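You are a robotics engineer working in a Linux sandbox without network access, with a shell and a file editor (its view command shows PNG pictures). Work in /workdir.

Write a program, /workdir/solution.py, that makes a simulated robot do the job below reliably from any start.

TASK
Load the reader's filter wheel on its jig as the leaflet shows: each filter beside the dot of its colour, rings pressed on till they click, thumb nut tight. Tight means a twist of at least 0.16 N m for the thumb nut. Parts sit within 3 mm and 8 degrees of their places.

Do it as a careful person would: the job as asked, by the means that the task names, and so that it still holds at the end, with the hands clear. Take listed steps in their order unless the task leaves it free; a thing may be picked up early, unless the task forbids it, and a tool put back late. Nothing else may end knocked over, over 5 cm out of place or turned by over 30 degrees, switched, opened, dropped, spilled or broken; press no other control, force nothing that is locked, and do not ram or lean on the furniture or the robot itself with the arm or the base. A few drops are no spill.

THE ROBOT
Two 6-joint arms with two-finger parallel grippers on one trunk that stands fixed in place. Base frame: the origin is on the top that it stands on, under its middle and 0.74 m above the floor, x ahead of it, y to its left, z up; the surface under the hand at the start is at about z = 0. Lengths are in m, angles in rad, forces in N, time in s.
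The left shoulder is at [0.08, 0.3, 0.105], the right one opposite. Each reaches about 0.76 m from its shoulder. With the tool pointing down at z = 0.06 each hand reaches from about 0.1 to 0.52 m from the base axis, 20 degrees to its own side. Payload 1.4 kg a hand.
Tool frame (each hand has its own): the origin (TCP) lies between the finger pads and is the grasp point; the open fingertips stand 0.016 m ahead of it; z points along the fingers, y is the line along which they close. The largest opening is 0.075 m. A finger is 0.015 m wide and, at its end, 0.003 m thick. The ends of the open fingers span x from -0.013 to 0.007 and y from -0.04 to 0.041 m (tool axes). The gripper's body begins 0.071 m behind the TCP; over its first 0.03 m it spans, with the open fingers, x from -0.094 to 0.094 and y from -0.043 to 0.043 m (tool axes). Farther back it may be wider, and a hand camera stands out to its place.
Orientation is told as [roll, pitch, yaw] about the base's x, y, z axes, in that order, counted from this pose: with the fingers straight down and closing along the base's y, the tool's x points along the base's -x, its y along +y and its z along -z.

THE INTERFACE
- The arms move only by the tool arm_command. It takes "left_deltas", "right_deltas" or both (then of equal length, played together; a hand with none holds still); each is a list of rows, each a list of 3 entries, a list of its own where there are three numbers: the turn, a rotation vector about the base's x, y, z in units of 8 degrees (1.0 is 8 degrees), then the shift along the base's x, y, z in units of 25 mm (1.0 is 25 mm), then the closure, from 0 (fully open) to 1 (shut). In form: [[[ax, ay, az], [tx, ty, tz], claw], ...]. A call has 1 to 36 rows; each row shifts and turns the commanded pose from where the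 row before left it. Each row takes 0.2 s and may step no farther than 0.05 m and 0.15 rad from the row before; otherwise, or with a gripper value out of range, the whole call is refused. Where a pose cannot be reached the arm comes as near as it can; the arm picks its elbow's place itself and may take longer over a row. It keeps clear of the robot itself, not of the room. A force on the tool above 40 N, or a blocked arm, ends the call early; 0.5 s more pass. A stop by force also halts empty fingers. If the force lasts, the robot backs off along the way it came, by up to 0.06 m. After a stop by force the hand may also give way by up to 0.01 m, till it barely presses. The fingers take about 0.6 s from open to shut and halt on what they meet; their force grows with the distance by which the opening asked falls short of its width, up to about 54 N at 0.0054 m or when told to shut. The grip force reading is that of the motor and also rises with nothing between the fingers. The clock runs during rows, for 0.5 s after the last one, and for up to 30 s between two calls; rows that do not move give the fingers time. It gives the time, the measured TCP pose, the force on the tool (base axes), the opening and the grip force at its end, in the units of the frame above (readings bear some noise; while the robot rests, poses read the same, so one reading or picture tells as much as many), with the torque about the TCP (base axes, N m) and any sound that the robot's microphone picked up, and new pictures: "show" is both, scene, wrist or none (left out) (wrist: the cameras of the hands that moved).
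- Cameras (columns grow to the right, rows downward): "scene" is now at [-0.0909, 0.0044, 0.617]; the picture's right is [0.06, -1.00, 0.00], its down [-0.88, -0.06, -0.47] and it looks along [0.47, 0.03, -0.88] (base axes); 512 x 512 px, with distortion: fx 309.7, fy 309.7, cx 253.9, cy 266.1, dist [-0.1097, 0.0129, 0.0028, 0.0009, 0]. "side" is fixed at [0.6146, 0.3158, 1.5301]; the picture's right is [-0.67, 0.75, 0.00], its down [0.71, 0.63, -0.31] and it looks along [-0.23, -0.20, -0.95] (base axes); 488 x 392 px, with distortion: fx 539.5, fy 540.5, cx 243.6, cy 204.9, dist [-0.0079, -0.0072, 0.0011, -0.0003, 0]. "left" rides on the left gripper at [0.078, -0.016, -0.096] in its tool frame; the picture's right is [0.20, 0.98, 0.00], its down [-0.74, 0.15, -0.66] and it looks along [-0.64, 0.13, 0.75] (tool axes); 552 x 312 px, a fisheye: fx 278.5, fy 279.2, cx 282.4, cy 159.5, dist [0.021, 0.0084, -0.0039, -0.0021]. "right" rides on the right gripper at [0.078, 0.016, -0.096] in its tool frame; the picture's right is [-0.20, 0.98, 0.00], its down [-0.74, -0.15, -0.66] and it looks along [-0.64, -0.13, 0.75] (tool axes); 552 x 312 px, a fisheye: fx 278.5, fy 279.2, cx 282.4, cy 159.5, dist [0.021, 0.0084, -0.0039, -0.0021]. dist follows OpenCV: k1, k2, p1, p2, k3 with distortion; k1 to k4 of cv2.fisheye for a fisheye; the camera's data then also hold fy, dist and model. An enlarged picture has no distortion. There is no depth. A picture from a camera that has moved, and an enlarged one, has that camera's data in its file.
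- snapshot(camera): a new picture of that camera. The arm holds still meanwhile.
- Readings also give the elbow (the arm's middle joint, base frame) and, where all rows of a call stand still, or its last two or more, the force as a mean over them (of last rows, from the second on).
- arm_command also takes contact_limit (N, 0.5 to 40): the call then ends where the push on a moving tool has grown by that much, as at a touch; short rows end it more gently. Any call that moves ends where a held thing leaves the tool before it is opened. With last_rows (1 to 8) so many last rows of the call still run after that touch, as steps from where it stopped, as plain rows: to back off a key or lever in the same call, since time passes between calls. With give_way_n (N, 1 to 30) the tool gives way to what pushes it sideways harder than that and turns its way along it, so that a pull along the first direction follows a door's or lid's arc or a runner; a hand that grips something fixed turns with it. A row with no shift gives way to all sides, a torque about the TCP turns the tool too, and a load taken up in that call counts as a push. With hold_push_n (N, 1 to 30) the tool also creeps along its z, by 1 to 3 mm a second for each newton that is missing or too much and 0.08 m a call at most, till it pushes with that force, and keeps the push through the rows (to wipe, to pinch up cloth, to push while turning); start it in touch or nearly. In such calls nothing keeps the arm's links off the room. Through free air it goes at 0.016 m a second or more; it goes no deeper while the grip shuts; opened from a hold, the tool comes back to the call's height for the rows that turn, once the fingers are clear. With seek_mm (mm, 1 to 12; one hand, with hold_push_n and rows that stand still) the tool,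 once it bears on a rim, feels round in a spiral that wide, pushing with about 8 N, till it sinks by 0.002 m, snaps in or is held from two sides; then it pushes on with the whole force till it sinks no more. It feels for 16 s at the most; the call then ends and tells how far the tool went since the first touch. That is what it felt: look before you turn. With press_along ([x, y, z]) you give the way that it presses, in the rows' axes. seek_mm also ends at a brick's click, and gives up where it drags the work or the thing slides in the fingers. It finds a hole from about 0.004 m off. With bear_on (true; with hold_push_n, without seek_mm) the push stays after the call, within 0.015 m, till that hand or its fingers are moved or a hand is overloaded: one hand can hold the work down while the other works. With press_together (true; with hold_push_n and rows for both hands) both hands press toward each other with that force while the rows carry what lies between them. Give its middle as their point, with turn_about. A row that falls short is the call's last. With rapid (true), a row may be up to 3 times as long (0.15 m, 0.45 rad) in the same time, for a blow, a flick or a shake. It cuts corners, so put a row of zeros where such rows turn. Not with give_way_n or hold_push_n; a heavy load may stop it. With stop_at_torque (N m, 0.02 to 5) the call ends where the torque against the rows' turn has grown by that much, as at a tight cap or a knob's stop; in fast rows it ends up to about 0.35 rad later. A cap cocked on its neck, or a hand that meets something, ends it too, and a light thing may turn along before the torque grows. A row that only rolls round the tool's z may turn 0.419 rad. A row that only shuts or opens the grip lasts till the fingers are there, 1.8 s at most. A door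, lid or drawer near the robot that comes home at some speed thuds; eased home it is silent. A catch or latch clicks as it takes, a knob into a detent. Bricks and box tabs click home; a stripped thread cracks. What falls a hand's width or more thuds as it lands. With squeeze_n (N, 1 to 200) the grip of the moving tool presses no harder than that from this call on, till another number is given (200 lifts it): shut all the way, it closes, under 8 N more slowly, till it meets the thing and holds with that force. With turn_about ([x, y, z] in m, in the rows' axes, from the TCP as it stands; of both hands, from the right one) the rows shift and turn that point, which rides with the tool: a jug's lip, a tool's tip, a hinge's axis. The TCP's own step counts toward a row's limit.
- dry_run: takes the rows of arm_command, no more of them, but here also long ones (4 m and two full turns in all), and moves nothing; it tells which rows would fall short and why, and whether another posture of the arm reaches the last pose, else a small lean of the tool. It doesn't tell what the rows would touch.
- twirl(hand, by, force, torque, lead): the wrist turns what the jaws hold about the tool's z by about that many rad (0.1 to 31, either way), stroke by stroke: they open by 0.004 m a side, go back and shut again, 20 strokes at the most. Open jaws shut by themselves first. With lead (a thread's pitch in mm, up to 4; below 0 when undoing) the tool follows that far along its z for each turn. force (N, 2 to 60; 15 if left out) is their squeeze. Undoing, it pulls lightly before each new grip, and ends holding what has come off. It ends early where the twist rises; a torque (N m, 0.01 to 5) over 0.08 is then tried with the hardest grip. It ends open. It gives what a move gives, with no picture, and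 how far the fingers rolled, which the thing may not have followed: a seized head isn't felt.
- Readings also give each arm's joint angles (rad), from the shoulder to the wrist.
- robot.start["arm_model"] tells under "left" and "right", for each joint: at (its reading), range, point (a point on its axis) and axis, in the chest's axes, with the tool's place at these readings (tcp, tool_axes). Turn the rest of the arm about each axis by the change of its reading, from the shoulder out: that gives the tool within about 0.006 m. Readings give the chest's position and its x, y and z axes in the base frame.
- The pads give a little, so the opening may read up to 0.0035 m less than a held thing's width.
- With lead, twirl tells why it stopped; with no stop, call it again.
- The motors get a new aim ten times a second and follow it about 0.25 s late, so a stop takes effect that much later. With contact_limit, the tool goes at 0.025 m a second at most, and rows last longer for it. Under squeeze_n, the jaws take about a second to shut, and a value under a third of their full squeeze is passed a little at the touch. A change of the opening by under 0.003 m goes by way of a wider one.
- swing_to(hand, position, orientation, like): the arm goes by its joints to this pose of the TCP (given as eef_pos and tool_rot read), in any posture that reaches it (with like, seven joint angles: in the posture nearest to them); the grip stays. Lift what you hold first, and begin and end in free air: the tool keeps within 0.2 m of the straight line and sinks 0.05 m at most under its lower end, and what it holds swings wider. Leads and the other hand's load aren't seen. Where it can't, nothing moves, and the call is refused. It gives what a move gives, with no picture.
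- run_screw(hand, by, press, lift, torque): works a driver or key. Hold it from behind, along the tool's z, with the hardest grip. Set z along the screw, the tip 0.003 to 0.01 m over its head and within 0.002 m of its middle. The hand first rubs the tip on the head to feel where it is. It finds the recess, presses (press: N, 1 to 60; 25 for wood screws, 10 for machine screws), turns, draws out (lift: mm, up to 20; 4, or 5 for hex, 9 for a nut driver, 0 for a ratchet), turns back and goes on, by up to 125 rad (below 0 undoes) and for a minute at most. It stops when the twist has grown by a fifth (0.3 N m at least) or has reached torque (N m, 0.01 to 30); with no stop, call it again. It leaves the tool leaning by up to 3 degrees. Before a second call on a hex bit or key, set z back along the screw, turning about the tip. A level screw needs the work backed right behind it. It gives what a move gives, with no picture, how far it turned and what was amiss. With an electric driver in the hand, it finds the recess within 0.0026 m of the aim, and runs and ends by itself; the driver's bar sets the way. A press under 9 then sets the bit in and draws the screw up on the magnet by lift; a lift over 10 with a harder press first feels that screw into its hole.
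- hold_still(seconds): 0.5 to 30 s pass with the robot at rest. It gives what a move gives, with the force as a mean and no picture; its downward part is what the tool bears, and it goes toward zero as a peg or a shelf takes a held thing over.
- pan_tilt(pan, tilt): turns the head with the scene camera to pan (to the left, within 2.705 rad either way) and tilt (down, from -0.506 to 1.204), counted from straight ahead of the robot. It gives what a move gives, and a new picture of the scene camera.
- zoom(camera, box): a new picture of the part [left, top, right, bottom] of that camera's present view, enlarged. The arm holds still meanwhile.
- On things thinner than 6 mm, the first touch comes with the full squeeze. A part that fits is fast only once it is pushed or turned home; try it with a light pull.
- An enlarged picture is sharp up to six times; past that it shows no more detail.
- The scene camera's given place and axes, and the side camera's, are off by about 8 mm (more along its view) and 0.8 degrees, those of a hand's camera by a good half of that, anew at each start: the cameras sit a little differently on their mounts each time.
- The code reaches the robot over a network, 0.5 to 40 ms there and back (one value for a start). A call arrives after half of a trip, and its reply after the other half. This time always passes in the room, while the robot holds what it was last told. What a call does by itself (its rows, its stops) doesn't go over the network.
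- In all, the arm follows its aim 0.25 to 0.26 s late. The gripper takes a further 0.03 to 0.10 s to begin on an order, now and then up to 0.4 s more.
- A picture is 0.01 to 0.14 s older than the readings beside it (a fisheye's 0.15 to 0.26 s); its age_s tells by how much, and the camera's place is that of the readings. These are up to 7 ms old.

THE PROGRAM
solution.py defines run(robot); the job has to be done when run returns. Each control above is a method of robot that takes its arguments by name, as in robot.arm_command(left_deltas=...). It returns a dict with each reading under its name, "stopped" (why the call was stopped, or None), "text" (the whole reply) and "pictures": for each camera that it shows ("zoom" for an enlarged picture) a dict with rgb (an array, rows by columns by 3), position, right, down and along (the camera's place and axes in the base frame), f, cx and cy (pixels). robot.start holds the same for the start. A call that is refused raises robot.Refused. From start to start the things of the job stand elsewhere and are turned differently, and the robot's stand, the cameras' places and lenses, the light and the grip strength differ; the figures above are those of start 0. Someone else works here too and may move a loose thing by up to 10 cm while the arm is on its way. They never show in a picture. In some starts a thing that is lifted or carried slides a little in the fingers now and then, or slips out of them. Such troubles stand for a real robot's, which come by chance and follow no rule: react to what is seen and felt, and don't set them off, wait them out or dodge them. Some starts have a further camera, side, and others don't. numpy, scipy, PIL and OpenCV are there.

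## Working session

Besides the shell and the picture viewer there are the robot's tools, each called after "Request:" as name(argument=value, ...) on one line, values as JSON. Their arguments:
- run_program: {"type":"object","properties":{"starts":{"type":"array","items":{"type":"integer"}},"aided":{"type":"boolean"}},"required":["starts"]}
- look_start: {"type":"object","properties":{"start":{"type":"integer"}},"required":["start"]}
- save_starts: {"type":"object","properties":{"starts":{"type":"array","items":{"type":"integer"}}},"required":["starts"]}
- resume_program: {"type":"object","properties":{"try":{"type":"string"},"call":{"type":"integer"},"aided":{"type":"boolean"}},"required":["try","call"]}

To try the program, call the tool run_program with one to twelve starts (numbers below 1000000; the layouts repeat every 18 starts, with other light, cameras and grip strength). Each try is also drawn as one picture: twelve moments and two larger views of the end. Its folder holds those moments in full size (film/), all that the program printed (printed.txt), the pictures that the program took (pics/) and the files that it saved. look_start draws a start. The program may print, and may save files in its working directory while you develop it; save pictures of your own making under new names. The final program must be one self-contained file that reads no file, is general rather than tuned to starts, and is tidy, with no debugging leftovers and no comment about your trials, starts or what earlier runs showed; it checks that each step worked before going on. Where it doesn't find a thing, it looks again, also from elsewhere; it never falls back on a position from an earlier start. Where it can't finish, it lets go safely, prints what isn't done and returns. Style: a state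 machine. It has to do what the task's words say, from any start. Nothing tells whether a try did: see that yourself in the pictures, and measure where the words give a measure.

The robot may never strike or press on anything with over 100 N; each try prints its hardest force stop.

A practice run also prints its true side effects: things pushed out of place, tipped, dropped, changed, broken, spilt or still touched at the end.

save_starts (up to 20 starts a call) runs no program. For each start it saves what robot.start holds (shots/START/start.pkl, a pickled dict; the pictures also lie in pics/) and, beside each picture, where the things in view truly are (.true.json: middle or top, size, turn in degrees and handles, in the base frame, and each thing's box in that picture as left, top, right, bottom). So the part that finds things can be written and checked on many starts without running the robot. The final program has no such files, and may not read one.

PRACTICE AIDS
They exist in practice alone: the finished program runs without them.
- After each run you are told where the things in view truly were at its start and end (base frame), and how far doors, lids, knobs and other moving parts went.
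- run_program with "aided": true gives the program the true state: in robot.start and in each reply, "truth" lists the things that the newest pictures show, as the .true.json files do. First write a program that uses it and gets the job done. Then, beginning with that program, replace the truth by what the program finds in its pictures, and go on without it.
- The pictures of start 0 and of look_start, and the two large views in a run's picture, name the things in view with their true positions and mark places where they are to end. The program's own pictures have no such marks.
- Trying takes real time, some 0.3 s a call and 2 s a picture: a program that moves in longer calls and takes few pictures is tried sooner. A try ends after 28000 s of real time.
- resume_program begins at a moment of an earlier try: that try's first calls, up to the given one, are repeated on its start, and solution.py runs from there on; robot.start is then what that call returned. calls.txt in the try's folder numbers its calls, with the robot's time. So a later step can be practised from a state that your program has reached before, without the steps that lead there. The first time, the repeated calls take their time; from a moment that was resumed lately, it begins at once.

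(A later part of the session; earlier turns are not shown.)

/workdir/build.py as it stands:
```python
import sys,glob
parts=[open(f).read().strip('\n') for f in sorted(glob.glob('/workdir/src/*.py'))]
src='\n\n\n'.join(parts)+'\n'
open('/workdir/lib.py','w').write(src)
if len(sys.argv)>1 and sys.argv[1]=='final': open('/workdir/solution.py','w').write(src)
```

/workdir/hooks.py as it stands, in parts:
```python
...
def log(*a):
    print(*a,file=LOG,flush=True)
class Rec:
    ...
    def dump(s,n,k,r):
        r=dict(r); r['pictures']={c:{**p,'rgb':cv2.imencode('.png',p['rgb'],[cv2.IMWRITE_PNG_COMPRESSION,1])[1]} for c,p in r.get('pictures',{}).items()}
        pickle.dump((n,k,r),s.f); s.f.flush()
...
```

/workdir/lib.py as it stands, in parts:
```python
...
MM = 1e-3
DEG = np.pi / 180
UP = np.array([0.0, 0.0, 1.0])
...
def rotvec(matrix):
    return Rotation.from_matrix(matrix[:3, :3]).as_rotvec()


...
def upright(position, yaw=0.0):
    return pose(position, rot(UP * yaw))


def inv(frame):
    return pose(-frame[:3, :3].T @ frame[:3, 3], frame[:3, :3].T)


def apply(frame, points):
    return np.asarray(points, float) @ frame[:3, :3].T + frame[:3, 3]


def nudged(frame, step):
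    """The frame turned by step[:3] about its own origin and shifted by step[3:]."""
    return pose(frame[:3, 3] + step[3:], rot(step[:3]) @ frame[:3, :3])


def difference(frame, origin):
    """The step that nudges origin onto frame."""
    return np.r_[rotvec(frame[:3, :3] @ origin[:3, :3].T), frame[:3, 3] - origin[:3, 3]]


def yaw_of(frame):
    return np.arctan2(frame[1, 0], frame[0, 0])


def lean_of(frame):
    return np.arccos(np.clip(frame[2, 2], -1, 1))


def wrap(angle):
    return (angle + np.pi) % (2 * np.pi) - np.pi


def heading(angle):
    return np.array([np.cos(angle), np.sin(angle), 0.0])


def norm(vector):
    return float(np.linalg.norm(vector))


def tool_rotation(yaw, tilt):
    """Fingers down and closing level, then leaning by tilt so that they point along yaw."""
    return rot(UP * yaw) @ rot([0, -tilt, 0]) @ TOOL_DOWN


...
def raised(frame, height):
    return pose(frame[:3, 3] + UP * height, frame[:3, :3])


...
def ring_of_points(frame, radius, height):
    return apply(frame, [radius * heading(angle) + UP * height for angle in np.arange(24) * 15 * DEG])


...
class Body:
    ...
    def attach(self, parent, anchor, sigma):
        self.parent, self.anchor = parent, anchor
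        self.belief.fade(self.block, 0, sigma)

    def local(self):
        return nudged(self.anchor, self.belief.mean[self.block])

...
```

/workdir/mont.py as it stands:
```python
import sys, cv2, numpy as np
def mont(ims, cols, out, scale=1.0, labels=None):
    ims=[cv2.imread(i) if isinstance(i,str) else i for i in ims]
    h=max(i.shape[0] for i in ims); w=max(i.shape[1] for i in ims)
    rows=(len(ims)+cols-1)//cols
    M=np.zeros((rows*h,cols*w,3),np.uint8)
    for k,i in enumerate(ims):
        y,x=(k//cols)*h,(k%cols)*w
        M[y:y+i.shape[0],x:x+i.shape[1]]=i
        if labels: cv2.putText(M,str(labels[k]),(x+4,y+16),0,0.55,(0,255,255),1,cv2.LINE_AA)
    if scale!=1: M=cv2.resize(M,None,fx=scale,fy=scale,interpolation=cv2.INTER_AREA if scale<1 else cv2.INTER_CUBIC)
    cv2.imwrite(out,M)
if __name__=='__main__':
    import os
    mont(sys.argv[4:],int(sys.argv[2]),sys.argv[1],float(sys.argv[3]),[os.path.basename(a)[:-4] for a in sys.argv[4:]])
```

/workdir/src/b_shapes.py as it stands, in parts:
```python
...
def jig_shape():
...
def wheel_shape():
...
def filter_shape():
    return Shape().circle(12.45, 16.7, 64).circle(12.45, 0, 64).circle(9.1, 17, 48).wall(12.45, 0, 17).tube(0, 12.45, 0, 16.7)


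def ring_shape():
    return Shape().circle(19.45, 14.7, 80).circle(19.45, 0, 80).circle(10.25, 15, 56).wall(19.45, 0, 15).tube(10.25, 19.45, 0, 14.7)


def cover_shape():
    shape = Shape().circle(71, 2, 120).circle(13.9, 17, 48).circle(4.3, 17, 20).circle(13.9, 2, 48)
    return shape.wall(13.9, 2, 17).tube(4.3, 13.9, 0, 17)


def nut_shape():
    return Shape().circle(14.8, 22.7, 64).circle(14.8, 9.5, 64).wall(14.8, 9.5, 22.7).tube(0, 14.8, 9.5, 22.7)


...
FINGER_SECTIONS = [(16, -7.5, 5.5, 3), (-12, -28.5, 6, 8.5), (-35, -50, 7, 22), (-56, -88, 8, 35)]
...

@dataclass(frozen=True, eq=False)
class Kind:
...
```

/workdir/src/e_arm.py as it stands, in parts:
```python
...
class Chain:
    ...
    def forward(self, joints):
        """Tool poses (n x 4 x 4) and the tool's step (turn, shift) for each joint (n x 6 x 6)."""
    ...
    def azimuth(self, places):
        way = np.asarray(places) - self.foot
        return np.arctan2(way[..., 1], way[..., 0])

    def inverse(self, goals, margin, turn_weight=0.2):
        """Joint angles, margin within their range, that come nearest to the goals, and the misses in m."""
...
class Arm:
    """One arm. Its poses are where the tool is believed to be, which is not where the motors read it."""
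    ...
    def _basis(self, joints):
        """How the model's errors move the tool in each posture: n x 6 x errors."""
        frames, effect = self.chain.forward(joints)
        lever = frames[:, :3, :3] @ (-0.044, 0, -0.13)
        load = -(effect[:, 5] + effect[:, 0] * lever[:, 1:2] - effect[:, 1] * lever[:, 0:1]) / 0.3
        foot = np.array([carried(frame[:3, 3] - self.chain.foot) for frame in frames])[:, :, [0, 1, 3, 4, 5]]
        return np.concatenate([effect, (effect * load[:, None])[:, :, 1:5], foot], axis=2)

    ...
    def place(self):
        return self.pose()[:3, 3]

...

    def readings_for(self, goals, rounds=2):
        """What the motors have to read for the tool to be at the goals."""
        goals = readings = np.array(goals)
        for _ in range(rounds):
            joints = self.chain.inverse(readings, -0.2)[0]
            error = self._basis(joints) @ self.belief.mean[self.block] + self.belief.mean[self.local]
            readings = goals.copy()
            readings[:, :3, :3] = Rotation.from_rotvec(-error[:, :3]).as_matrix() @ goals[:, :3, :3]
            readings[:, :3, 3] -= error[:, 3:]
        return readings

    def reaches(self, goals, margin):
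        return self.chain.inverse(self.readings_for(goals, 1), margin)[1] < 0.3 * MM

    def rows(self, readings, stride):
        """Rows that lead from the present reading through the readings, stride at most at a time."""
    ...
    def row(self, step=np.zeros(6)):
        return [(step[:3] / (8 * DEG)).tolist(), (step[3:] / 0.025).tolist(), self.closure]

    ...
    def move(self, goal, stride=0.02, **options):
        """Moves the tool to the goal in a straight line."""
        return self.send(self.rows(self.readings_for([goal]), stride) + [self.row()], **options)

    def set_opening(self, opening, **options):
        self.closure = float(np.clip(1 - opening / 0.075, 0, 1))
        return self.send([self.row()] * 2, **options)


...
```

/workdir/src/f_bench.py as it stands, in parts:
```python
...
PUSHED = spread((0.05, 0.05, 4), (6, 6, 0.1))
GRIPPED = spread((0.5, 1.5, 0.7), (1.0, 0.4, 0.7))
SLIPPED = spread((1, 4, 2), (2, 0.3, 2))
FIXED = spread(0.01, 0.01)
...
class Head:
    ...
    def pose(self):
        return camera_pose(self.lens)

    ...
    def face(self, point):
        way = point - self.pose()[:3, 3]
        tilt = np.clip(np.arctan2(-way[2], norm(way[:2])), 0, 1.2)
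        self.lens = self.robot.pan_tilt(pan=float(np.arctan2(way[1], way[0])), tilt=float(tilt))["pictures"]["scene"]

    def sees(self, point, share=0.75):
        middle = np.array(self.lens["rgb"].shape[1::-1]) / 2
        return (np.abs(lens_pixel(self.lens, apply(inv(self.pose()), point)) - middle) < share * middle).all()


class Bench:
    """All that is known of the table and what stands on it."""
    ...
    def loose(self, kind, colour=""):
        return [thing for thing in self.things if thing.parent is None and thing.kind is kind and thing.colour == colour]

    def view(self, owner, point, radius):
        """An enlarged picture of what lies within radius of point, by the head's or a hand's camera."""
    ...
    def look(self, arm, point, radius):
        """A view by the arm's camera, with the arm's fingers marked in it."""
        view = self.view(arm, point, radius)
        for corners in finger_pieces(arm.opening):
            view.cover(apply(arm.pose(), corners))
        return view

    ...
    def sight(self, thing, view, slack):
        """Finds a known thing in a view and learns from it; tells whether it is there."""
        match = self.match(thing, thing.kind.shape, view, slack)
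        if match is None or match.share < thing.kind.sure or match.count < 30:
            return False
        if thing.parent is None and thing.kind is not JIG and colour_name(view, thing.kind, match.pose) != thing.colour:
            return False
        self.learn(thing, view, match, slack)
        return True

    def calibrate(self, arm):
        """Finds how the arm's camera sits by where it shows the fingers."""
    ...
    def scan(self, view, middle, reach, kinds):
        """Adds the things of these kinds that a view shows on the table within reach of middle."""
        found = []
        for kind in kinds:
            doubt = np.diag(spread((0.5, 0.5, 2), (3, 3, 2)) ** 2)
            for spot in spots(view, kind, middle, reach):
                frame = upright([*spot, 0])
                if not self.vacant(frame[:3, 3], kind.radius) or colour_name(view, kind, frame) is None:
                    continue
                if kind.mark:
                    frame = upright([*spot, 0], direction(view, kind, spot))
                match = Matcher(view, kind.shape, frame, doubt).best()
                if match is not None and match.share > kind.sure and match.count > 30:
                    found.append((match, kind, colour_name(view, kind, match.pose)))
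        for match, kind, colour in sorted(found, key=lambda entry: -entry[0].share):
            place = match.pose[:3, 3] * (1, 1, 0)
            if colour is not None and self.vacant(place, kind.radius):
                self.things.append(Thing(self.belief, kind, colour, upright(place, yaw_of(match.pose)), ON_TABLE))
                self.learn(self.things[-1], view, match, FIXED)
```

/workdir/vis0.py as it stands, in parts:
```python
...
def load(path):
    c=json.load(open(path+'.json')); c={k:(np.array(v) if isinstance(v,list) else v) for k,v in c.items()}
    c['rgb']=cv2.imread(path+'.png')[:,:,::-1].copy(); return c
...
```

View /workdir/tmp/a.png

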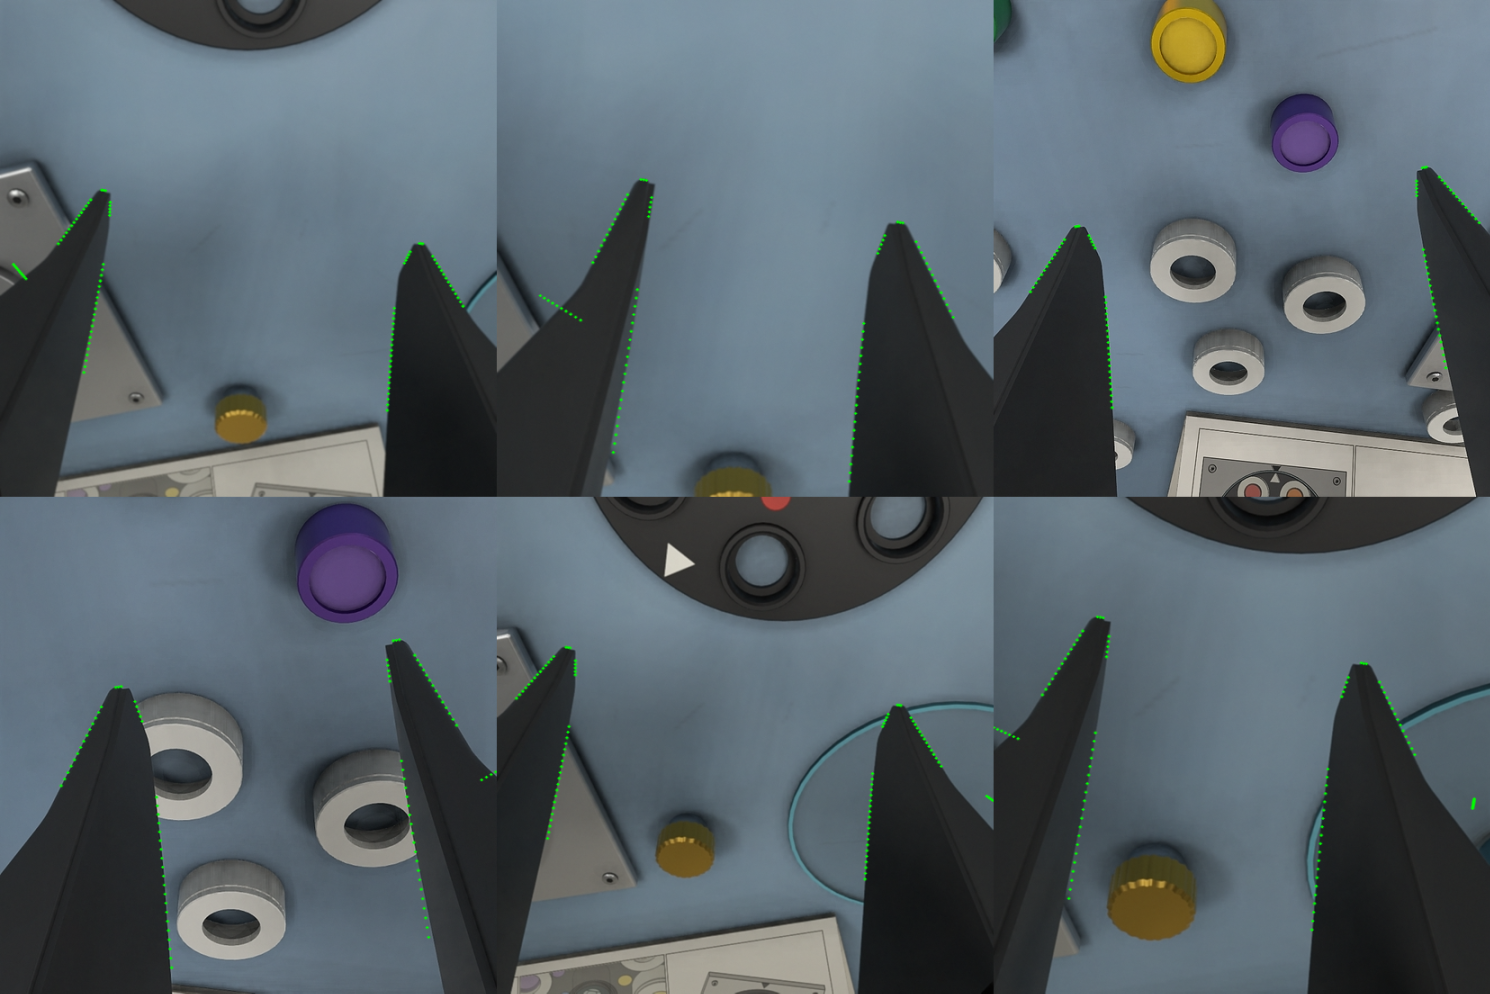

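```bash
cd /workdir && python3 - <<'E'
s=open('src/b_shapes.py').read()
a=s.index('@dataclass(frozen=True, eq=False)'); b=s.index('HUES =')
s=s[:a]+'''def hand_points(opening):
    """Points on the fingers, the gripper's body and its camera, in the tool frame."""
    sections, points = np.array(FINGER_SECTIONS)[::-1], []
    for z in (16, 11, 5, -3, -12, -22, -33, -44, -56):
        low, high, thickness = (np.interp(z, sections[:, 0], sections[:, column]) for column in (1, 2, 3))
        points += [(x, side * (opening / MM / 2 + y), z) for x in np.linspace(low, high, int((high - low) / 7) + 2)
                   for y in (0, thickness) for side in (-1, 1)]
    points += [(x, y, z) for x in np.linspace(-94, 94, 11) for y in np.linspace(-43, 43, 5) for z in (-71, -110)]
    return np.array(points) * MM


@dataclass(frozen=True, eq=False)
class Kind:
    name: str
    shape: Shape
    bulk: tuple                 # (radius, height) of the upright cylinders that it fills, the widest first
    face: tuple                 # (height, radius) of the circles by which it is spotted
    bite: float = 0.0           # how far down from its top the fingertips reach
    mark: tuple = None          # (x, z, +1 if light or -1 if dark) of the triangle that gives its direction

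    @property
    def radius(self):
        return self.bulk[0][0]

    @property
    def height(self):
        return self.bulk[-1][1]

    @property
    def width(self):
        """Across the place where the fingers take it."""
        return 2 * self.bulk[-1][0]


JIG = Kind("jig", jig_shape(), ((0.064, 0.0143), (0.007, 0.037), (0.004, 0.064)), ((0.0143, 0.064),),
           mark=(0.076, 0.008, -1))
WHEEL = Kind("wheel", wheel_shape(), ((0.073, 0.0105), (0.014, 0.026)), ((0.006, 0.073),), 0.012, (0.064, 0.008, 1))
FILTER = Kind("filter", filter_shape(), ((0.0125, 0.017),), ((0.017, 0.01245), (0.017, 0.0091)), 0.0075)
RING = Kind("ring", ring_shape(), ((0.0195, 0.015),), ((0.015, 0.01945), (0.015, 0.01025)), 0.010)
COVER = Kind("cover", cover_shape(), ((0.071, 0.003), (0.014, 0.017)), ((0.002, 0.0705), (0.017, 0.0139)), 0.011)
NUT = Kind("nut", nut_shape(), ((0.015, 0.024),), ((0.023, 0.0146),), 0.012)

'''+s[b:]
open('src/b_shapes.py','w').write(s)
s=open('src/f_bench.py').read()
s=s.replace("match.share < thing.kind.sure or","match.share < 0.45 or").replace("match.share > kind.sure and","match.share > 0.62 and")
s+='''
    def clearance(self, points, ignored=None):
        """The least distance to the table and all on it for each set of points (sets x points x 3)."""
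        def to_block(sideways, above):
            return np.where((sideways > 0) & (above > 0), np.hypot(sideways, above), np.maximum(sideways, above))

        def to_cylinder(place, radius, height):
            return to_block(np.hypot(points[..., 0] - place[0], points[..., 1] - place[1]) - radius,
                            points[..., 2] - place[2] - height)

        x, y, z = np.moveaxis(apply(inv(self.jig.pose()), points), -1, 0)
        plate = to_block(np.maximum(np.abs(x) - 0.08, np.abs(y) - 0.09), z - 0.008)
        leaflet = np.maximum.reduce([0.87 * (x + 0.135 + 0.55 * z), np.abs(y) - 0.22, z - 0.27])
        gaps = [z, plate, leaflet, to_cylinder(np.zeros(3), 0.06, 0.7)]
        gaps += [to_cylinder(arm.chain.foot, 0.055, 0.12) for arm in self.arms]
        low, high = points.min(axis=(0, 1)) - 0.1, points.max(axis=(0, 1)) + 0.1
        gaps += [to_cylinder(thing.place(), *cylinder) for thing in self.things for cylinder in thing.kind.bulk
                 if thing is not ignored and (low < thing.place()).all() and (thing.place() < high).all()]
        return np.min([gap.min(axis=-1) for gap in gaps], axis=0)
'''
open('src/f_bench.py','w').write(s)
E
cat > src/g_plan.py <<'E'
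# ---------------------------------------------------------------- choosing grips and ways

YAWS = np.arange(-180, 180, 10) * DEG
TILTS = np.arange(-8, 29, 4) * DEG
APPROACH = 0.028                # the hand comes straight down on a part from this height
OPEN_PLAY, RELEASE_PLAY = 0.013, 0.006


def grip_pose(kind, place, yaw, tilt):
    """Where the tool holds an upright part that stands at place."""
    rotation = tool_rotation(yaw, tilt)
    position = place - rotation @ (-0.001, 0, 0.012)
    lowest = min((rotation @ (x, 0, 0.016))[2] for x in (-0.007, 0.005))
    position[2] = place[2] + kind.height - kind.bite - lowest
    return pose(position, rotation)


def hand_yaw(frame):
    return np.arctan2(-frame[..., 0, 1], frame[..., 1, 1])


def spread_over(frames, points):
    return np.einsum("nij,kj->nki", frames[:, :3, :3], points) + frames[:, None, :3, 3]


@dataclass
class Plan:
    cost: float
    arm: Arm
    tilt: float
    pick_yaw: float
    put_yaw: float


class Planner:
    def __init__(self, bench):
        self.bench = bench

    def costs(self, arm, frames, lift, opening, thing):
        """How awkward each tool pose is, with the way straight up from it; infinite if it won't do."""
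        above = frames.copy()
        above[:, 2, 3] += lift
        cost = np.full(len(frames), np.inf)
        if norm(frames[0, :3, 3] - arm.chain.foot) > 0.66:
            return cost
        readings = arm.readings_for(np.concatenate([frames, above]), 1)
        joints, miss = arm.chain.inverse(readings, 0.03)
        room = np.minimum(joints - arm.chain.low, arm.chain.high - joints).min(axis=1).reshape(2, -1).min(axis=0)
        good = (miss.reshape(2, -1) < 0.3 * MM).all(axis=0)
        if good.any():
            points = spread_over(frames[good], hand_points(opening))
            high = points[..., 2].mean(axis=0) > points[..., 2].min() + 0.008
            tips = self.bench.clearance(points[:, ~high], thing) if not high.all() else np.full(good.sum(), 1.0)
            rest = self.bench.clearance(points[:, high], thing)
            twist = np.abs(wrap(hand_yaw(frames[good]) - arm.chain.azimuth(frames[good, :3, 3])))
            cost[good] = (np.where((tips > 0.4 * MM) & (rest > 2.5 * MM), 0, np.inf) + 0.25 * twist
                          + 3 * MM / np.clip(rest, MM, 12 * MM) + 5 * np.maximum(0.13 - room[good], 0))
        return cost

    def grips(self, arm, thing, place, lift, play):
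        """The cost of holding the thing at place, by yaw and tilt."""
        frames = np.array([grip_pose(thing.kind, place, yaw, tilt) for yaw in YAWS for tilt in TILTS])
        return self.costs(arm, frames, lift, thing.kind.width + play, thing).reshape(len(YAWS), len(TILTS))

    @staticmethod
    def pair(arm, picks, puts, turn):
        """The best plan from the two tables of costs; turn is by how much the part has to turn, if it matters."""
        total = picks[:, None] + puts[None] + 2.0 * np.abs(TILTS)
        if turn is not None:
            total[np.abs(wrap(YAWS - YAWS[:, None] - turn)) > 5.01 * DEG] = np.inf
        pick, put, tilt = np.unravel_index(total.argmin(), total.shape)
        return Plan(total.min(), arm, TILTS[tilt], YAWS[pick], YAWS[put])

    def direct(self, thing, goal, lift):
        """The best plan to take the thing to the goal pose with one grip."""
        turn = wrap(yaw_of(goal) - yaw_of(thing.pose())) if thing.kind.mark else None
        plans = [self.pair(arm, self.grips(arm, thing, thing.place(), APPROACH, OPEN_PLAY),
                           self.grips(arm, thing, goal[:3, 3], lift, RELEASE_PLAY), turn) for arm in self.bench.arms]
        return min(plans, key=lambda plan: plan.cost)

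    def way(self, arm, goal, load=None):
        """Readings along a clear way through the air to the goal, or as near to it as the joints allow."""
        points = hand_points(max(arm.opening, 0.03))
        if load is not None:
            points = np.vstack([points, ring_of_points(load.local(), load.kind.radius, 0)])
        here, best = arm.pose(), None
        for rise in (0, 0.025, 0.05, 0.08, 0.12, 0.17):
            top = min(here[2, 3], goal[2, 3]) + rise
            stops = [raised(frame, max(top - frame[2, 3], 0)) for frame in (here, goal)] + [goal]
            joints = np.vstack([arm.joints, arm.chain.inverse(arm.readings_for(stops), 0.04, 0.02)[0]])
            joints = np.vstack([np.linspace(one, two, int(np.abs(two - one).max() / 0.07) + 2)[1:]
                                for one, two in zip(joints, joints[1:])])
            readings = arm.chain.forward(joints)[0]
            frames = np.array([nudged(reading, error) for reading, error in zip(readings, arm.errors(joints))])
            gaps = self.bench.clearance(spread_over(np.concatenate([here[None], frames]), points), load)
            off_ends = np.minimum(*(np.linalg.norm((frames[:, :3, 3] - end[:3, 3])[:, :2], axis=1) for end in (here, goal)))
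            wanted = np.minimum(min(gaps[0], gaps[-1]) - MM + 0.25 * off_ends, 0.03)
            spare = (gaps[1:] - wanted).min()
            if best is None or spare > best[0]:
                best = spare, readings
            if spare >= 0:
                break
        return best[1]
E
python3 - <<'E'
s=open('/workdir/src/e_arm.py').read()
s=s.replace('''    def readings_for(self''','''    def errors(self, joints):
        """The steps from what the motors read to where the tool is, in these postures."""
        return self._basis(joints) @ self.belief.mean[self.block] + self.belief.mean[self.local]

    def readings_for(self''')
s=s.replace('''            joints = self.chain.inverse(readings, -0.2)[0]
            error = self._basis(joints) @ self.belief.mean[self.block] + self.belief.mean[self.local]
''','''            error = self.errors(self.chain.inverse(readings, -0.2)[0])
''')
s=s.replace('''    def reaches(self, goals, margin):
        return self.chain.inverse(self.readings_for(goals, 1), margin)[1] < 0.3 * MM

''','')
open('/workdir/src/e_arm.py','w').write(s)
E
cat >> hooks.py <<'E'
KINDS={k.name:k for k in (JIG,WHEEL,FILTER,RING,COVER,NUT)}
def save(obj,path):
    class P(pickle.Pickler):
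        def persistent_id(s,o):
            if isinstance(o,Kind): return o.name
            if isinstance(o,(Rec,Replay)): return 'robot'
            if isinstance(o,np.ndarray) and o.dtype==np.uint8 and o.ndim==3: return 'img%d,%d'%o.shape[:2]
    P(open(path,'wb')).dump(obj)
def restore(path,robot):
    class U(pickle.Unpickler):
        def persistent_load(s,i):
            if i.startswith('img'): return np.zeros((*map(int,i[3:].split(',')),3),np.uint8)
            return robot if i=='robot' else KINDS[i]
    return U(open(path,'rb')).load()
_send=Arm.send
def send(s,rows,**k):
    r=_send(s,rows,**k)
    extra={a:b for a,b in r.items() if not a.startswith(('left_','right_')) and a not in ('time_s','text','pictures','stopped','chest position','chest axes','head pan, tilt','truth')}
    log(f'[{Rec.count}] t={r["time_s"]} {s.side} rows {len(rows)}',k,'at',s.place()*1e3,'yaw %.0f lean %.1f'%(hand_yaw(s.pose())/DEG,180-lean_of(s.pose())/DEG),'open %.1f'%(s.opening*1e3),'F',s.force,'M',r[s.side+'_ft_torque'],r['stopped'] or '',extra or '')
    return r
Arm.send=send
E
cat > ex.py <<'E'
from hooks import *
def travel(b,arm,goal,load=None):
    return arm.send(arm.rows(Planner(b).way(arm,goal,load),.035)+[arm.row()])
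def park(b,a):
    az=(80 if a.side=='left' else -80)*DEG
    goal=pose(a.chain.foot+.24*heading(az)+UP*.2,tool_rotation(az,0))
    mid=pose(a.chain.foot+.3*heading(az*0)+UP*.2,tool_rotation(0,10*DEG))
    up=a.chain.inverse(np.array([raised(a.reading,.07),mid,goal]),.05,.03)[0]
    path=np.vstack([np.linspace(a.joints,up[0],3),np.linspace(up[0],up[1],12),np.linspace(up[1],up[2],14)])
    a.send(a.rows(a.chain.forward(path)[0][1:],.04))
def survey(robot):
    b=Bench(robot)
    for a in b.arms:
        log('calib',b.calibrate(a)); park(b,a)
    h=b.head; C=h.pose(); mid=C[:3,3]-C[:3,2]*C[2,3]/C[2,2]
    v=b.view(h,mid+[.1,0,0],.45); b.scan(v,mid+[.1,0,0],.45,[JIG])
    b.jig=b.loose(JIG)[0]; b.sight(b.jig,b.view(h,b.jig.place(),.13),PUSHED)
    c=b.jig.place()
    for dy in (0,-.25,.25):
        for dx in (-.18,.06):
            p=c+[dx,dy,0]
            if not h.sees(p): h.face(p)
            b.scan(b.view(h,p,.2),p,.2,[WHEEL,COVER,FILTER,RING,NUT])
    for t in b.things: log('FOUND',t.name,t.place()*1e3,round(yaw_of(t.pose())/DEG,1))
    return b
def pick(b,t,plan):
    a=plan.arm; k=t.kind; log('PICK',t.name,a.side,np.array([plan.cost,plan.tilt/DEG,plan.pick_yaw/DEG,plan.put_yaw/DEG]))
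    G=lambda:grip_pose(k,t.place(),plan.pick_yaw,plan.tilt)
    a.closure=1-(k.width+OPEN_PLAY)/.075
    if a.place()[2]>.16 and abs(a.chain.azimuth(a.place()))>1.2: travel(b,a,pose(a.chain.foot+[.3,0,.2],tool_rotation(0,10*DEG)))
    travel(b,a,raised(G(),.07)); assert b.sight(t,b.look(a,t.place()+UP*.01,k.radius+.04),PUSHED)
    travel(b,a,raised(G(),APPROACH)); assert b.sight(t,b.look(a,t.place()+UP*.01,k.radius+.015),PUSHED)
    a.move(G(),.008); 
    e=difference(G(),a.pose()); log('grip err',e[:3]/DEG,e[3:]*1e3)
    a.set_opening(0)
    loc=inv(a.pose())@t.pose(); log('held',loc[:3,3]*1e3)
    loc[1,3]-=apply(loc,UP*(k.height-k.bite/2))[1]
    t.attach(a,loc,GRIPPED)
    a.move(raised(a.pose(),APPROACH),.008)
    assert b.sight(t,b.look(a,t.place()+UP*.01,k.radius+.01),SLIPPED)
    log('held',t.local()[:3,3]*1e3,'lean',lean_of(t.pose())/DEG)
def goal_for(t,frame,yaw):
    H=frame@inv(t.local())
    if t.kind.mark: return H
    return frame@upright([0,0,0],yaw-hand_yaw(H))@inv(t.local())
E
cat > solution.py <<'E'
import sys
sys.path.insert(0,'/workdir')
from ex import *
def run(robot):
    robot=Rec(robot); b=survey(robot); save(b,f'ck{Rec.count}.pkl')
    w=b.loose(WHEEL)[0]; seat=pose([0,0,.0143]); P=Planner(b)
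    plan=P.direct(w,b.jig.pose()@seat,.06); a=plan.arm
    # look at the jig with the empty hand
    G=lambda:grip_pose(WHEEL,b.jig.place()+UP*.0143,plan.put_yaw,plan.tilt)
    travel(b,a,pose(a.chain.foot+[.3,0,.2],tool_rotation(0,10*DEG)))
    for h in (.085,.055):
        travel(b,a,raised(G(),h)); b.sight(b.jig,b.look(a,b.jig.place()+UP*.02,.11),FIXED)
    pick(b,w,plan); save(b,f'ck{Rec.count}.pkl')
    travel(b,a,goal_for(w,raised(b.jig.pose()@seat,.06),0),w)
    v=b.look(a,w.place(),.12); b.sight(w,v,SLIPPED); b.sight(b.jig,v,FIXED)
    v=b.view(b.head,b.jig.place()+UP*.04,.13); b.sight(w,v,SLIPPED); b.sight(b.jig,v,FIXED)
    log('wheel in jig',(inv(b.jig.pose())@w.pose())[:3,3]*1e3)
    save(b,f'ck{Rec.count}.pkl')
E
python3 build.py; python3 -c "import ex"
```

```text
(no output)
```

Request:
run_program(starts=[0])

```text
start 0: the program ran to its end; ended at 55 s after 28 calls; force stops 0; side effects: wheel disc is still touched; picture: runs/008_start0/film.png
truly, at the start (base frame, m): filter wheel middle [0.215, 0.226, 0.013], turned -70.0 degrees; purple filter middle [0.323, -0.171, 0.009], turned -94.0 degrees; blue filter middle [0.172, 0.016, 0.009], turned -176.0 degrees; green filter middle [0.301, -0.293, 0.009], turned -134.0 degrees; yellow filter middle [0.296, -0.218, 0.009], turned -156.0 degrees; orange filter middle [0.179, -0.111, 0.009], turned -31.0 degrees; red filter middle [0.209, -0.055, 0.009], turned -135.0 degrees; dust cover middle [0.475, 0.35, 0.009], turned 66.0 degrees; retaining ring middle [0.406, -0.138, 0.008], turned -6.0 degrees; retaining ring middle [0.397, -0.203, 0.008], turned -101.0 degrees; retaining ring middle [0.416, -0.308, 0.008], turned -70.0 degrees; retaining ring middle [0.488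, -0.029, 0.008], turned 19.0 degrees; retaining ring middle [0.466, -0.174, 0.008], turned -5.0 degrees; retaining ring middle [0.564, -0.239, 0.008], turned -28.0 degrees; thumb nut middle [0.479, 0.153, 0.012], turned -127.0 degrees; red sample tube middle [0.268, -0.431, 0.065], turned -90.0 degrees
truly, at the end (base frame, m): filter wheel middle [0.389, 0.019, 0.087], turned -90.0 degrees; purple filter middle [0.323, -0.171, 0.009], turned -94.0 degrees; blue filter middle [0.172, 0.016, 0.009], turned -176.0 degrees; green filter middle [0.301, -0.293, 0.009], turned -134.0 degrees; yellow filter middle [0.296, -0.218, 0.009], turned -156.0 degrees; orange filter middle [0.179, -0.111, 0.009], turned -31.0 degrees; red filter middle [0.209, -0.055, 0.009], turned -135.0 degrees; dust cover middle [0.475, 0.35, 0.009], turned 66.0 degrees; retaining ring middle [0.406, -0.138, 0.008], turned -6.0 degrees; retaining ring middle [0.397, -0.203, 0.008], turned -101.0 degrees; retaining ring middle [0.416, -0.308, 0.008], turned -70.0 degrees; retaining ring middle [0.488, -0.029, 0.008], turned 19.0 degrees; retaining ring middle [0.466, -0.174, 0.008], turned -5.0 degrees; retaining ring middle [0.564, -0.239, 0.008], turned -28.0 degrees; thumb nut middle [0.479, 0.153, 0.012], turned -127.0 degrees; blue sample tube middle [0.268, -0.557, 0.065], turned -90.0 degrees
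```

```bash
cd /workdir/runs/008_start0 && ls . ov | tr '\n' ' ' && sed -n '/FOUND cover/,$p' log.txt | cut -c1-190 && python3 ../../mont.py ../../tmp/a.png 3 0.9 $(ls ov/*.jpg | tail -6)
```

```text
.: calls.pkl calls.txt ck12.pkl ck25.pkl ck28.pkl film film.png log.txt ov pics printed.txt solution.py  ov: 0001.jpg 0003.jpg 0005.jpg 0006.jpg 0007.jpg 0008.jpg 0009.jpg 0010.jpg 0011.jpg 0012.jpg 0015.jpg 0017.jpg 0019.jpg 0021.jpg 0025.jpg 0027.jpg 0028.jpg FOUND cover [464.86 355.35   0.16] -8.1
[13] t=31.3 left rows 23 {} at [358.7 299.7 199.3] yaw 0 lean 9.8 open 75.0 F [-0.9  0.1 -1.5] M [0.0, -0.03, 0.02]  {"left joints allow a turn about the tool's z of": [2.094, -2.094]}
[14] t=34.5 left rows 13 {} at [371.9  21.5 130.8] yaw -0 lean 8.2 open 75.0 F [-3.2  2.7 -1.4] M [-0.01, -0.04, -0.01]  {"left joints allow a turn about the tool's z of": [2.793, -1.396]}
  [15] match jig share 0.88 n 199 at [390.71   6.71  -1.04] d [-2.94 -1.74  2.99] [ 14.83 -15.91  -0.76] rest [ 0.  0. -0.]
[16] t=36.6 left rows 6 {} at [373.55  24.56  98.54] yaw 0 lean 7.7 open 75.0 F [-0.1  0.4 -1. ] M [0.01, -0.03, -0.04]  {"left joints allow a turn about the tool's z of": [2.793, -1.222]}
  [17] match jig share 0.88 n 195 at [375.03  21.73  -0.22] d [-0.19  0.01  0.11] [-0.19 -0.83  0.06] rest [-0.   -0.    0.01]
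PICK wheel left [ 1.2  8.  20.   0. ]
[18] t=41.6 left rows 20 {} at [199.24 231.06 100.88] yaw 20 lean 7.9 open 40.9 F [ 0.  -0.3  0.7] M [0.0, 0.03, -0.01]  {"left joints allow a turn about the tool's z of": [3.142, -1.222]}
  [19] match wheel share 0.68 n 440 at [200.54 229.17  -2.91] d [0.08 1.15 0.2 ] [-2.43 -3.54 -2.96] rest [-0.02 -0.01  0.02]
[20] t=43.9 left rows 6 {} at [201.27 229.95  58.84] yaw 20 lean 8.5 open 40.9 F [0.5 0.4 1.1] M [0.03, 0.0, -0.05]  {"left joints allow a turn about the tool's z of": [3.142, -1.222]}
  [21] match wheel share 0.63 n 393 at [202.36 230.05   0.46] d [ 0.13  0.17 -0.35] [-1.14 -0.87  0.42] rest [-0.01 -0.    0.02]
[22] t=46.2 left rows 5 {} at [201.38 229.03  30.86] yaw 20 lean 7.8 open 40.9 F [0.5 0.3 0.6] M [0.03, 0.0, 0.03]  {"left joints allow a turn about the tool's z of": [0.873, -1.222]}
grip err [-0.07 -0.22 -0.2 ] [-1.08  0.56 -0.26]
[23] t=47.3 left rows 2 {} at [201.1  229.29  30.5 ] yaw 20 lean 7.8 open 27.1 F [0.  0.5 0.7] M [-0.13, -0.01, 0.0]  {"left joints allow a turn about the tool's z of": [0.873, -1.222]}
held [ 2.14  0.44 30.44]
[24] t=48.9 left rows 5 {} at [201.6  228.43  56.78] yaw 20 lean 7.8 open 27.1 F [ 1.3  0.  -4.4] M [-0.05, -0.06, 0.03]  {"left joints allow a turn about the tool's z of": [3.142, -1.222]}
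  [25] match wheel share 0.60 n 327 at [203.15 229.09  26.99] d [ 0.25  0.1  -0.11] [-0.32 -0.07  0.65] rest [-0.  0.  0.]
held [ 2.35 -0.03 29.8 ] lean 0.2931223987716707
[26] t=54.6 left rows 23 {} at [374.45  20.79 104.4 ] yaw -0 lean 7.9 open 27.1 F [-2.7  2.7 -4.1] M [-0.08, -0.03, 0.0]  {"left joints allow a turn about the tool's z of": [2.793, -1.222]}
  [27] match wheel share 0.57 n 313 at [376.22  20.6   74.47] d [ 0.16  0.04 -0.02] [ 0.01 -0.01 -0.08] rest [-0. -0.  0.]
  [27] match jig share 0.76 n 55 at [374.6   21.05  -2.02] d [ 0.07  0.03 -0.87] [-1.39 -0.64 -1.74] rest [-0.02 -0.04 -0.06]
  [28] match wheel share 0.56 n 400 at [376.97  21.36  76.95] d [-0.39  0.41 -0.54] [-0.59 -0.34  0.72] rest [-0.21 -0.03  0.24]
  [28] match jig share 0.92 n 168 at [375.8   21.53  -0.27] d [-0.14  0.01  0.08] [-0.07 -0.44  0.01] rest [-0.47 -0.05 -0.04]
wheel in jig [-1.45  0.64 76.45]
```

View /workdir/tmp/a.png

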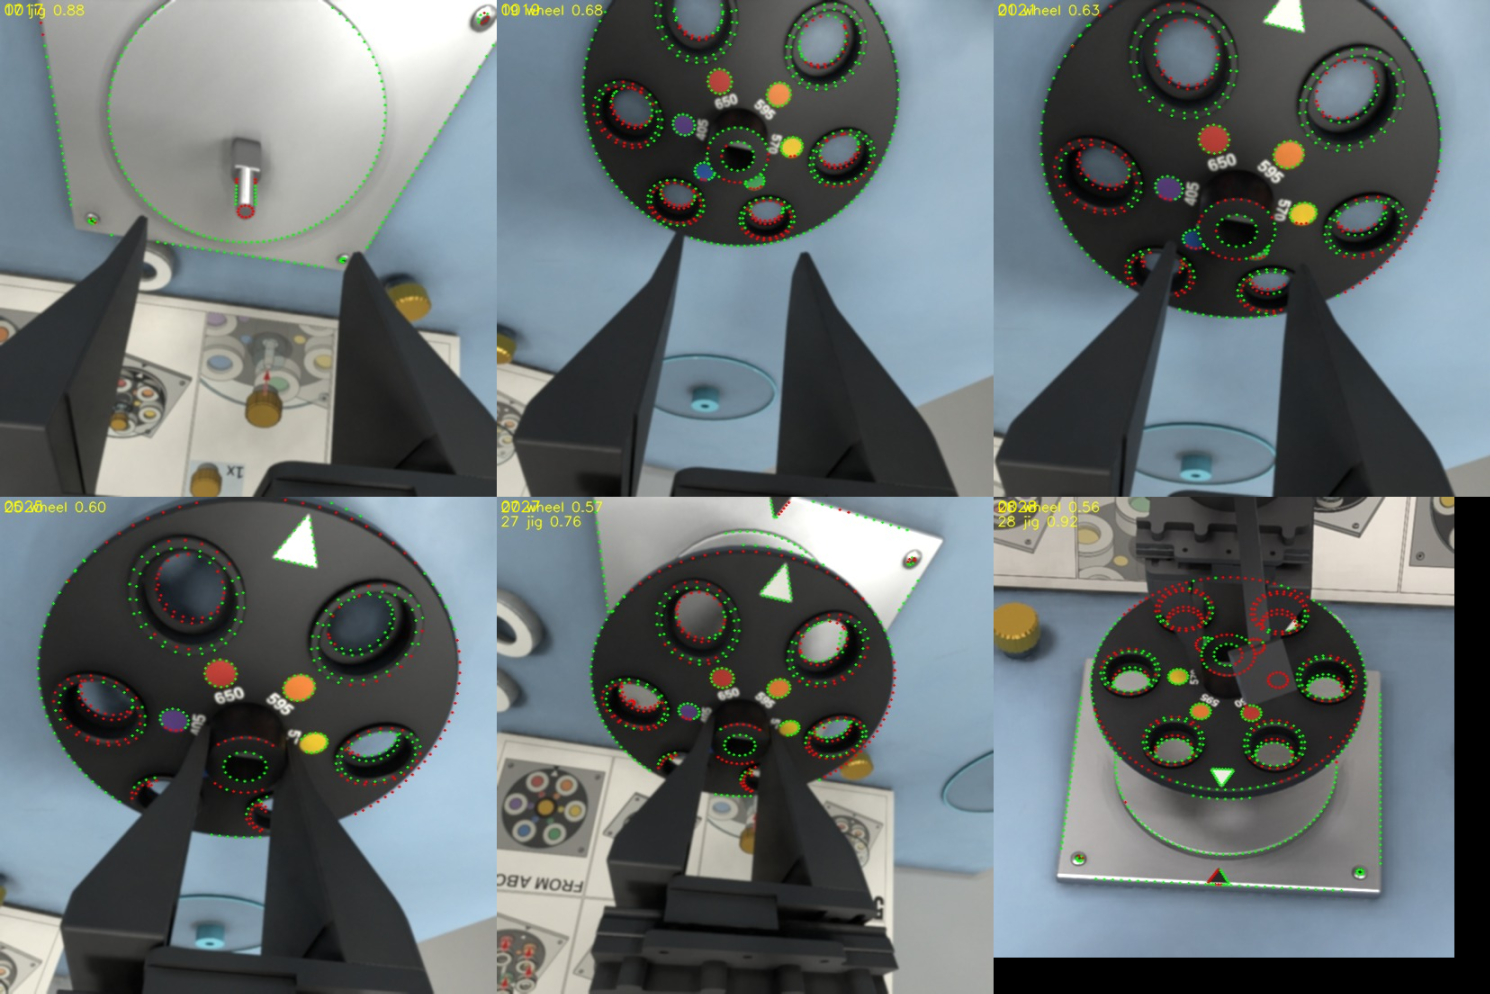

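```bash
cd /workdir && sed -i "s/if not a.startswith(('left_','right_'))/if 'joints allow' not in a and not a.startswith(('left_','right_'))/" hooks.py && cat > solution.py <<'E'
import sys
sys.path.insert(0,'/workdir')
from ex import *
def run(robot):
    robot=Rec(robot); robot.n=Rec.count=28; b=restore('/workdir/runs/008_start0/ck28.pkl',robot)
    w=[t for t in b.things if t.kind is WHEEL][0]; a=b.arms[0]; seat=pose([0,0,.0143])
    def at(h,dx=0): return goal_for(w,raised(b.jig.pose()@pose([dx,0,.0143]),h),0)
    def look():
        v=b.look(a,w.place(),.12); b.sight(w,v,SLIPPED); b.sight(b.jig,v,FIXED)
        v=b.view(b.head,b.jig.place()+UP*.04,.13); b.sight(w,v,SLIPPED); b.sight(b.jig,v,FIXED)
        r=inv(b.jig.pose())@w.pose(); log('wheel in jig',r[:3,3]*1e3,rotvec(r)/DEG)
    a.move(at(.054,.001),.004); look()
    a.move(at(.054,.001),.004)
    a.move(at(.027,.001),.004,contact_limit=8); look()
    b.look(a,w.place()+UP*.026,.02)
    a.move(at(.026),.004); look()
    b.look(a,w.place()+UP*.026,.02)
    a.move(at(-.001),.003,contact_limit=8); look()
    save(b,f'ck{Rec.count}.pkl')
E
```

```text
(no output)
```

Request:
resume_program(try="runs/008_start0", call=28)

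```text
start 0: the program ran to its end; ended at 67 s after 15 calls; force stops 0; side effects: wheel disc is still touched; picture: runs/009_start0/film.png
truly, at the start (base frame, m): filter wheel middle [0.215, 0.226, 0.013], turned -70.0 degrees; purple filter middle [0.323, -0.171, 0.009], turned -94.0 degrees; blue filter middle [0.172, 0.016, 0.009], turned -176.0 degrees; green filter middle [0.301, -0.293, 0.009], turned -134.0 degrees; yellow filter middle [0.296, -0.218, 0.009], turned -156.0 degrees; orange filter middle [0.179, -0.111, 0.009], turned -31.0 degrees; red filter middle [0.209, -0.055, 0.009], turned -135.0 degrees; dust cover middle [0.475, 0.35, 0.009], turned 66.0 degrees; retaining ring middle [0.406, -0.138, 0.008], turned -6.0 degrees; retaining ring middle [0.397, -0.203, 0.008], turned -101.0 degrees; retaining ring middle [0.416, -0.308, 0.008], turned -70.0 degrees; retaining ring middle [0.488, -0.029, 0.008], turned 19.0 degrees; retaining ring middle [0.466, -0.174, 0.008], turned -5.0 degrees; retaining ring middle [0.564, -0.239, 0.008], turned -28.0 degrees; thumb nut middle [0.479, 0.153, 0.012], turned -127.0 degrees; red sample tube middle [0.268, -0.431, 0.065], turned -90.0 degrees
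truly, at the end (base frame, m): filter wheel middle [0.387, 0.02, 0.027], turned -91.0 degrees; purple filter middle [0.323, -0.171, 0.009], turned -94.0 degrees; blue filter middle [0.172, 0.016, 0.009], turned -176.0 degrees; green filter middle [0.301, -0.293, 0.009], turned -134.0 degrees; yellow filter middle [0.296, -0.218, 0.009], turned -156.0 degrees; orange filter middle [0.179, -0.111, 0.009], turned -31.0 degrees; red filter middle [0.209, -0.055, 0.009], turned -135.0 degrees; dust cover middle [0.475, 0.35, 0.009], turned 66.0 degrees; retaining ring middle [0.406, -0.138, 0.008], turned -6.0 degrees; retaining ring middle [0.397, -0.203, 0.008], turned -101.0 degrees; retaining ring middle [0.416, -0.308, 0.008], turned -70.0 degrees; retaining ring middle [0.488, -0.029, 0.008], turned 19.0 degrees; retaining ring middle [0.466, -0.174, 0.008], turned -5.0 degrees; retaining ring middle [0.564, -0.239, 0.008], turned -28.0 degrees; thumb nut middle [0.479, 0.153, 0.012], turned -127.0 degrees; blue sample tube middle [0.268, -0.557, 0.065], turned -90.0 degrees
```

```bash
cd /workdir/runs/009_start0 && ls . ov pics| tr '\n' ' ' && cat log.txt | cut -c1-230; tail -3 calls.txt | cut -c1-200
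```

```text
.: calls.pkl calls.txt ck43.pkl film film.png log.txt ov pics printed.txt solution.py  ov: 0030.jpg 0031.jpg 0034.jpg 0035.jpg 0038.jpg 0039.jpg 0042.jpg 0043.jpg  pics: 038_zoom.json 038_zoom.png 040_zoom.json 040_zoom.png 041_zoom.json 041_zoom.png 045_zoom.json 045_zoom.png 046_zoom.json 046_zoom.png 047_zoom.json 047_zoom.png 049_zoom.json 049_zoom.png 050_zoom.json 050_zoom.png 051_zoom.json 051_zoom.png 054_zoom.json 054_zoom.png 055_zoom.json 055_zoom.png [29] t=56.5 left rows 4 {} at [372.98  21.44  97.6 ] yaw -0 lean 7.4 open 27.2 F [ 1.9 -1.5 -1.9] M [-0.03, 0.04, 0.01]  
  [30] match wheel share 0.61 n 333 at [374.54  21.29  67.72] d [-0.6  -0.15  0.05] [ 0.05 -0.08  0.01] rest [-0.   -0.01  0.  ]
  [30] match jig share 0.79 n 57 at [375.16  20.47   0.05] d [-0.    0.03 -0.02] [-0.3  -0.03  0.32] rest [0.03 0.01 0.15]
  [31] match wheel share 0.58 n 411 at [374.01  21.36  67.98] d [-0.11  0.29 -0.22] [-0.76 -0.05  0.57] rest [-0.18 -0.01  0.2 ]
  [31] match jig share 0.90 n 160 at [375.49  20.44  -0.27] d [-0.11  0.02  0.09] [-0.04 -0.26 -0.  ] rest [-0.38 -0.05 -0.14]
wheel in jig [ 0.94 -0.69 67.62] [-0.16 -0.33  0.19]
[32] t=58.3 left rows 2 {} at [373.06  20.87  96.46] yaw -0 lean 7.7 open 27.2 F [ 3.3 -2.  -2.3] M [-0.01, -0.03, 0.02]  
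[33] t=60.5 left rows 8 {'contact_limit': 8} at [372.36  20.02  72.74] yaw -1 lean 7.7 open 27.2 F [ 2.2 -1.2 -2.8] M [-0.07, 0.01, -0.02]  
  [34] match wheel share 0.57 n 315 at [374.03  19.77  42.84] d [ 0.32 -0.06  0.05] [ 0.01  0.02 -0.02] rest [-0.  0.  0.]
  [34] match jig share 0.66 n 61 at [375.7   20.12   0.2 ] d [-0.11 -0.02 -0.21] [0.32 0.02 0.47] rest [0.01 0.01 0.07]
  [35] match wheel share 0.59 n 425 at [373.23  19.59  43.43] d [-0.29  0.3  -0.31] [-0.5  -0.13  1.02] rest [-0.24 -0.02  0.29]
  [35] match jig share 0.82 n 157 at [375.27  19.69  -0.32] d [-0.07  0.11  0.08] [-0.01 -0.19 -0.07] rest [-0.04 -0.03 -0.09]
wheel in jig [ 1.66  0.61 42.78] [ 0.09 -0.11 -0.25]
[37] t=62.6 left rows 2 {} at [374.08  19.77  69.78] yaw -0 lean 7.8 open 27.2 F [-1.1  1.2 -4.7] M [-0.06, -0.05, 0.04]  
  [38] match wheel share 0.57 n 313 at [375.81  19.54  39.91] d [ 0.29 -0.18  0.05] [0.05 0.03 0.01] rest [0. 0. 0.]
  [38] match jig share 0.81 n 74 at [375.38  20.23  -0.44] d [ 0.35  0.01 -0.29] [ 0.07  0.54 -0.17] rest [-0.02 -0.03 -0.06]
  [39] match wheel share 0.56 n 403 at [375.08  18.41  40.22] d [ 0.2   0.12 -0.42] [-0.65 -0.67  0.18] rest [-0.43 -0.07  0.51]
  [39] match jig share 0.83 n 159 at [375.34  19.73  -0.31] d [-0.04  0.11  0.09] [-0.01 -0.13 -0.05] rest [-0.03 -0.02 -0.07]
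wheel in jig [-0.14  0.99 40.18] [ 0.14  0.04 -0.02]
[41] t=66.2 left rows 10 {'contact_limit': 8} at [373.85  20.96  45.25] yaw -0 lean 7.8 open 27.2 F [ 0.8  0.6 -0.7] M [0.0, -0.07, -0.03] stopped in row 10 (left hand): the force on the tool changed by as much as was asked; the c
  [42] match wheel share 0.62 n 329 at [375.44  20.82  15.15] d [ 0.26  0.48 -0.05] [-0.08  0.05 -0.21] rest [ 0.  0. -0.]
  [42] match jig share 0.69 n 103 at [376.34  20.67  -0.21] d [ 0.4  -0.43  0.32] [0.94 0.95 0.06] rest [ 0.04 -0.    0.03]
  [43] match wheel share 0.57 n 407 at [374.34  19.81  16.53] d [ 0.38  0.05 -0.18] [-0.46 -0.19  1.24] rest [-0.36 -0.03  0.45]
  [43] match jig share 0.75 n 141 at [375.34  19.36  -0.31] d [-0.06  0.18  0.08] [-0.02 -0.1  -0.05] rest [-0.01 -0.01 -0.07]
wheel in jig [ 0.62  0.   15.71] [-0.01 -0.29 -0.31]
41 66.2 s arm_command
42 66.3 s zoom
43 66.7 s zoom
```

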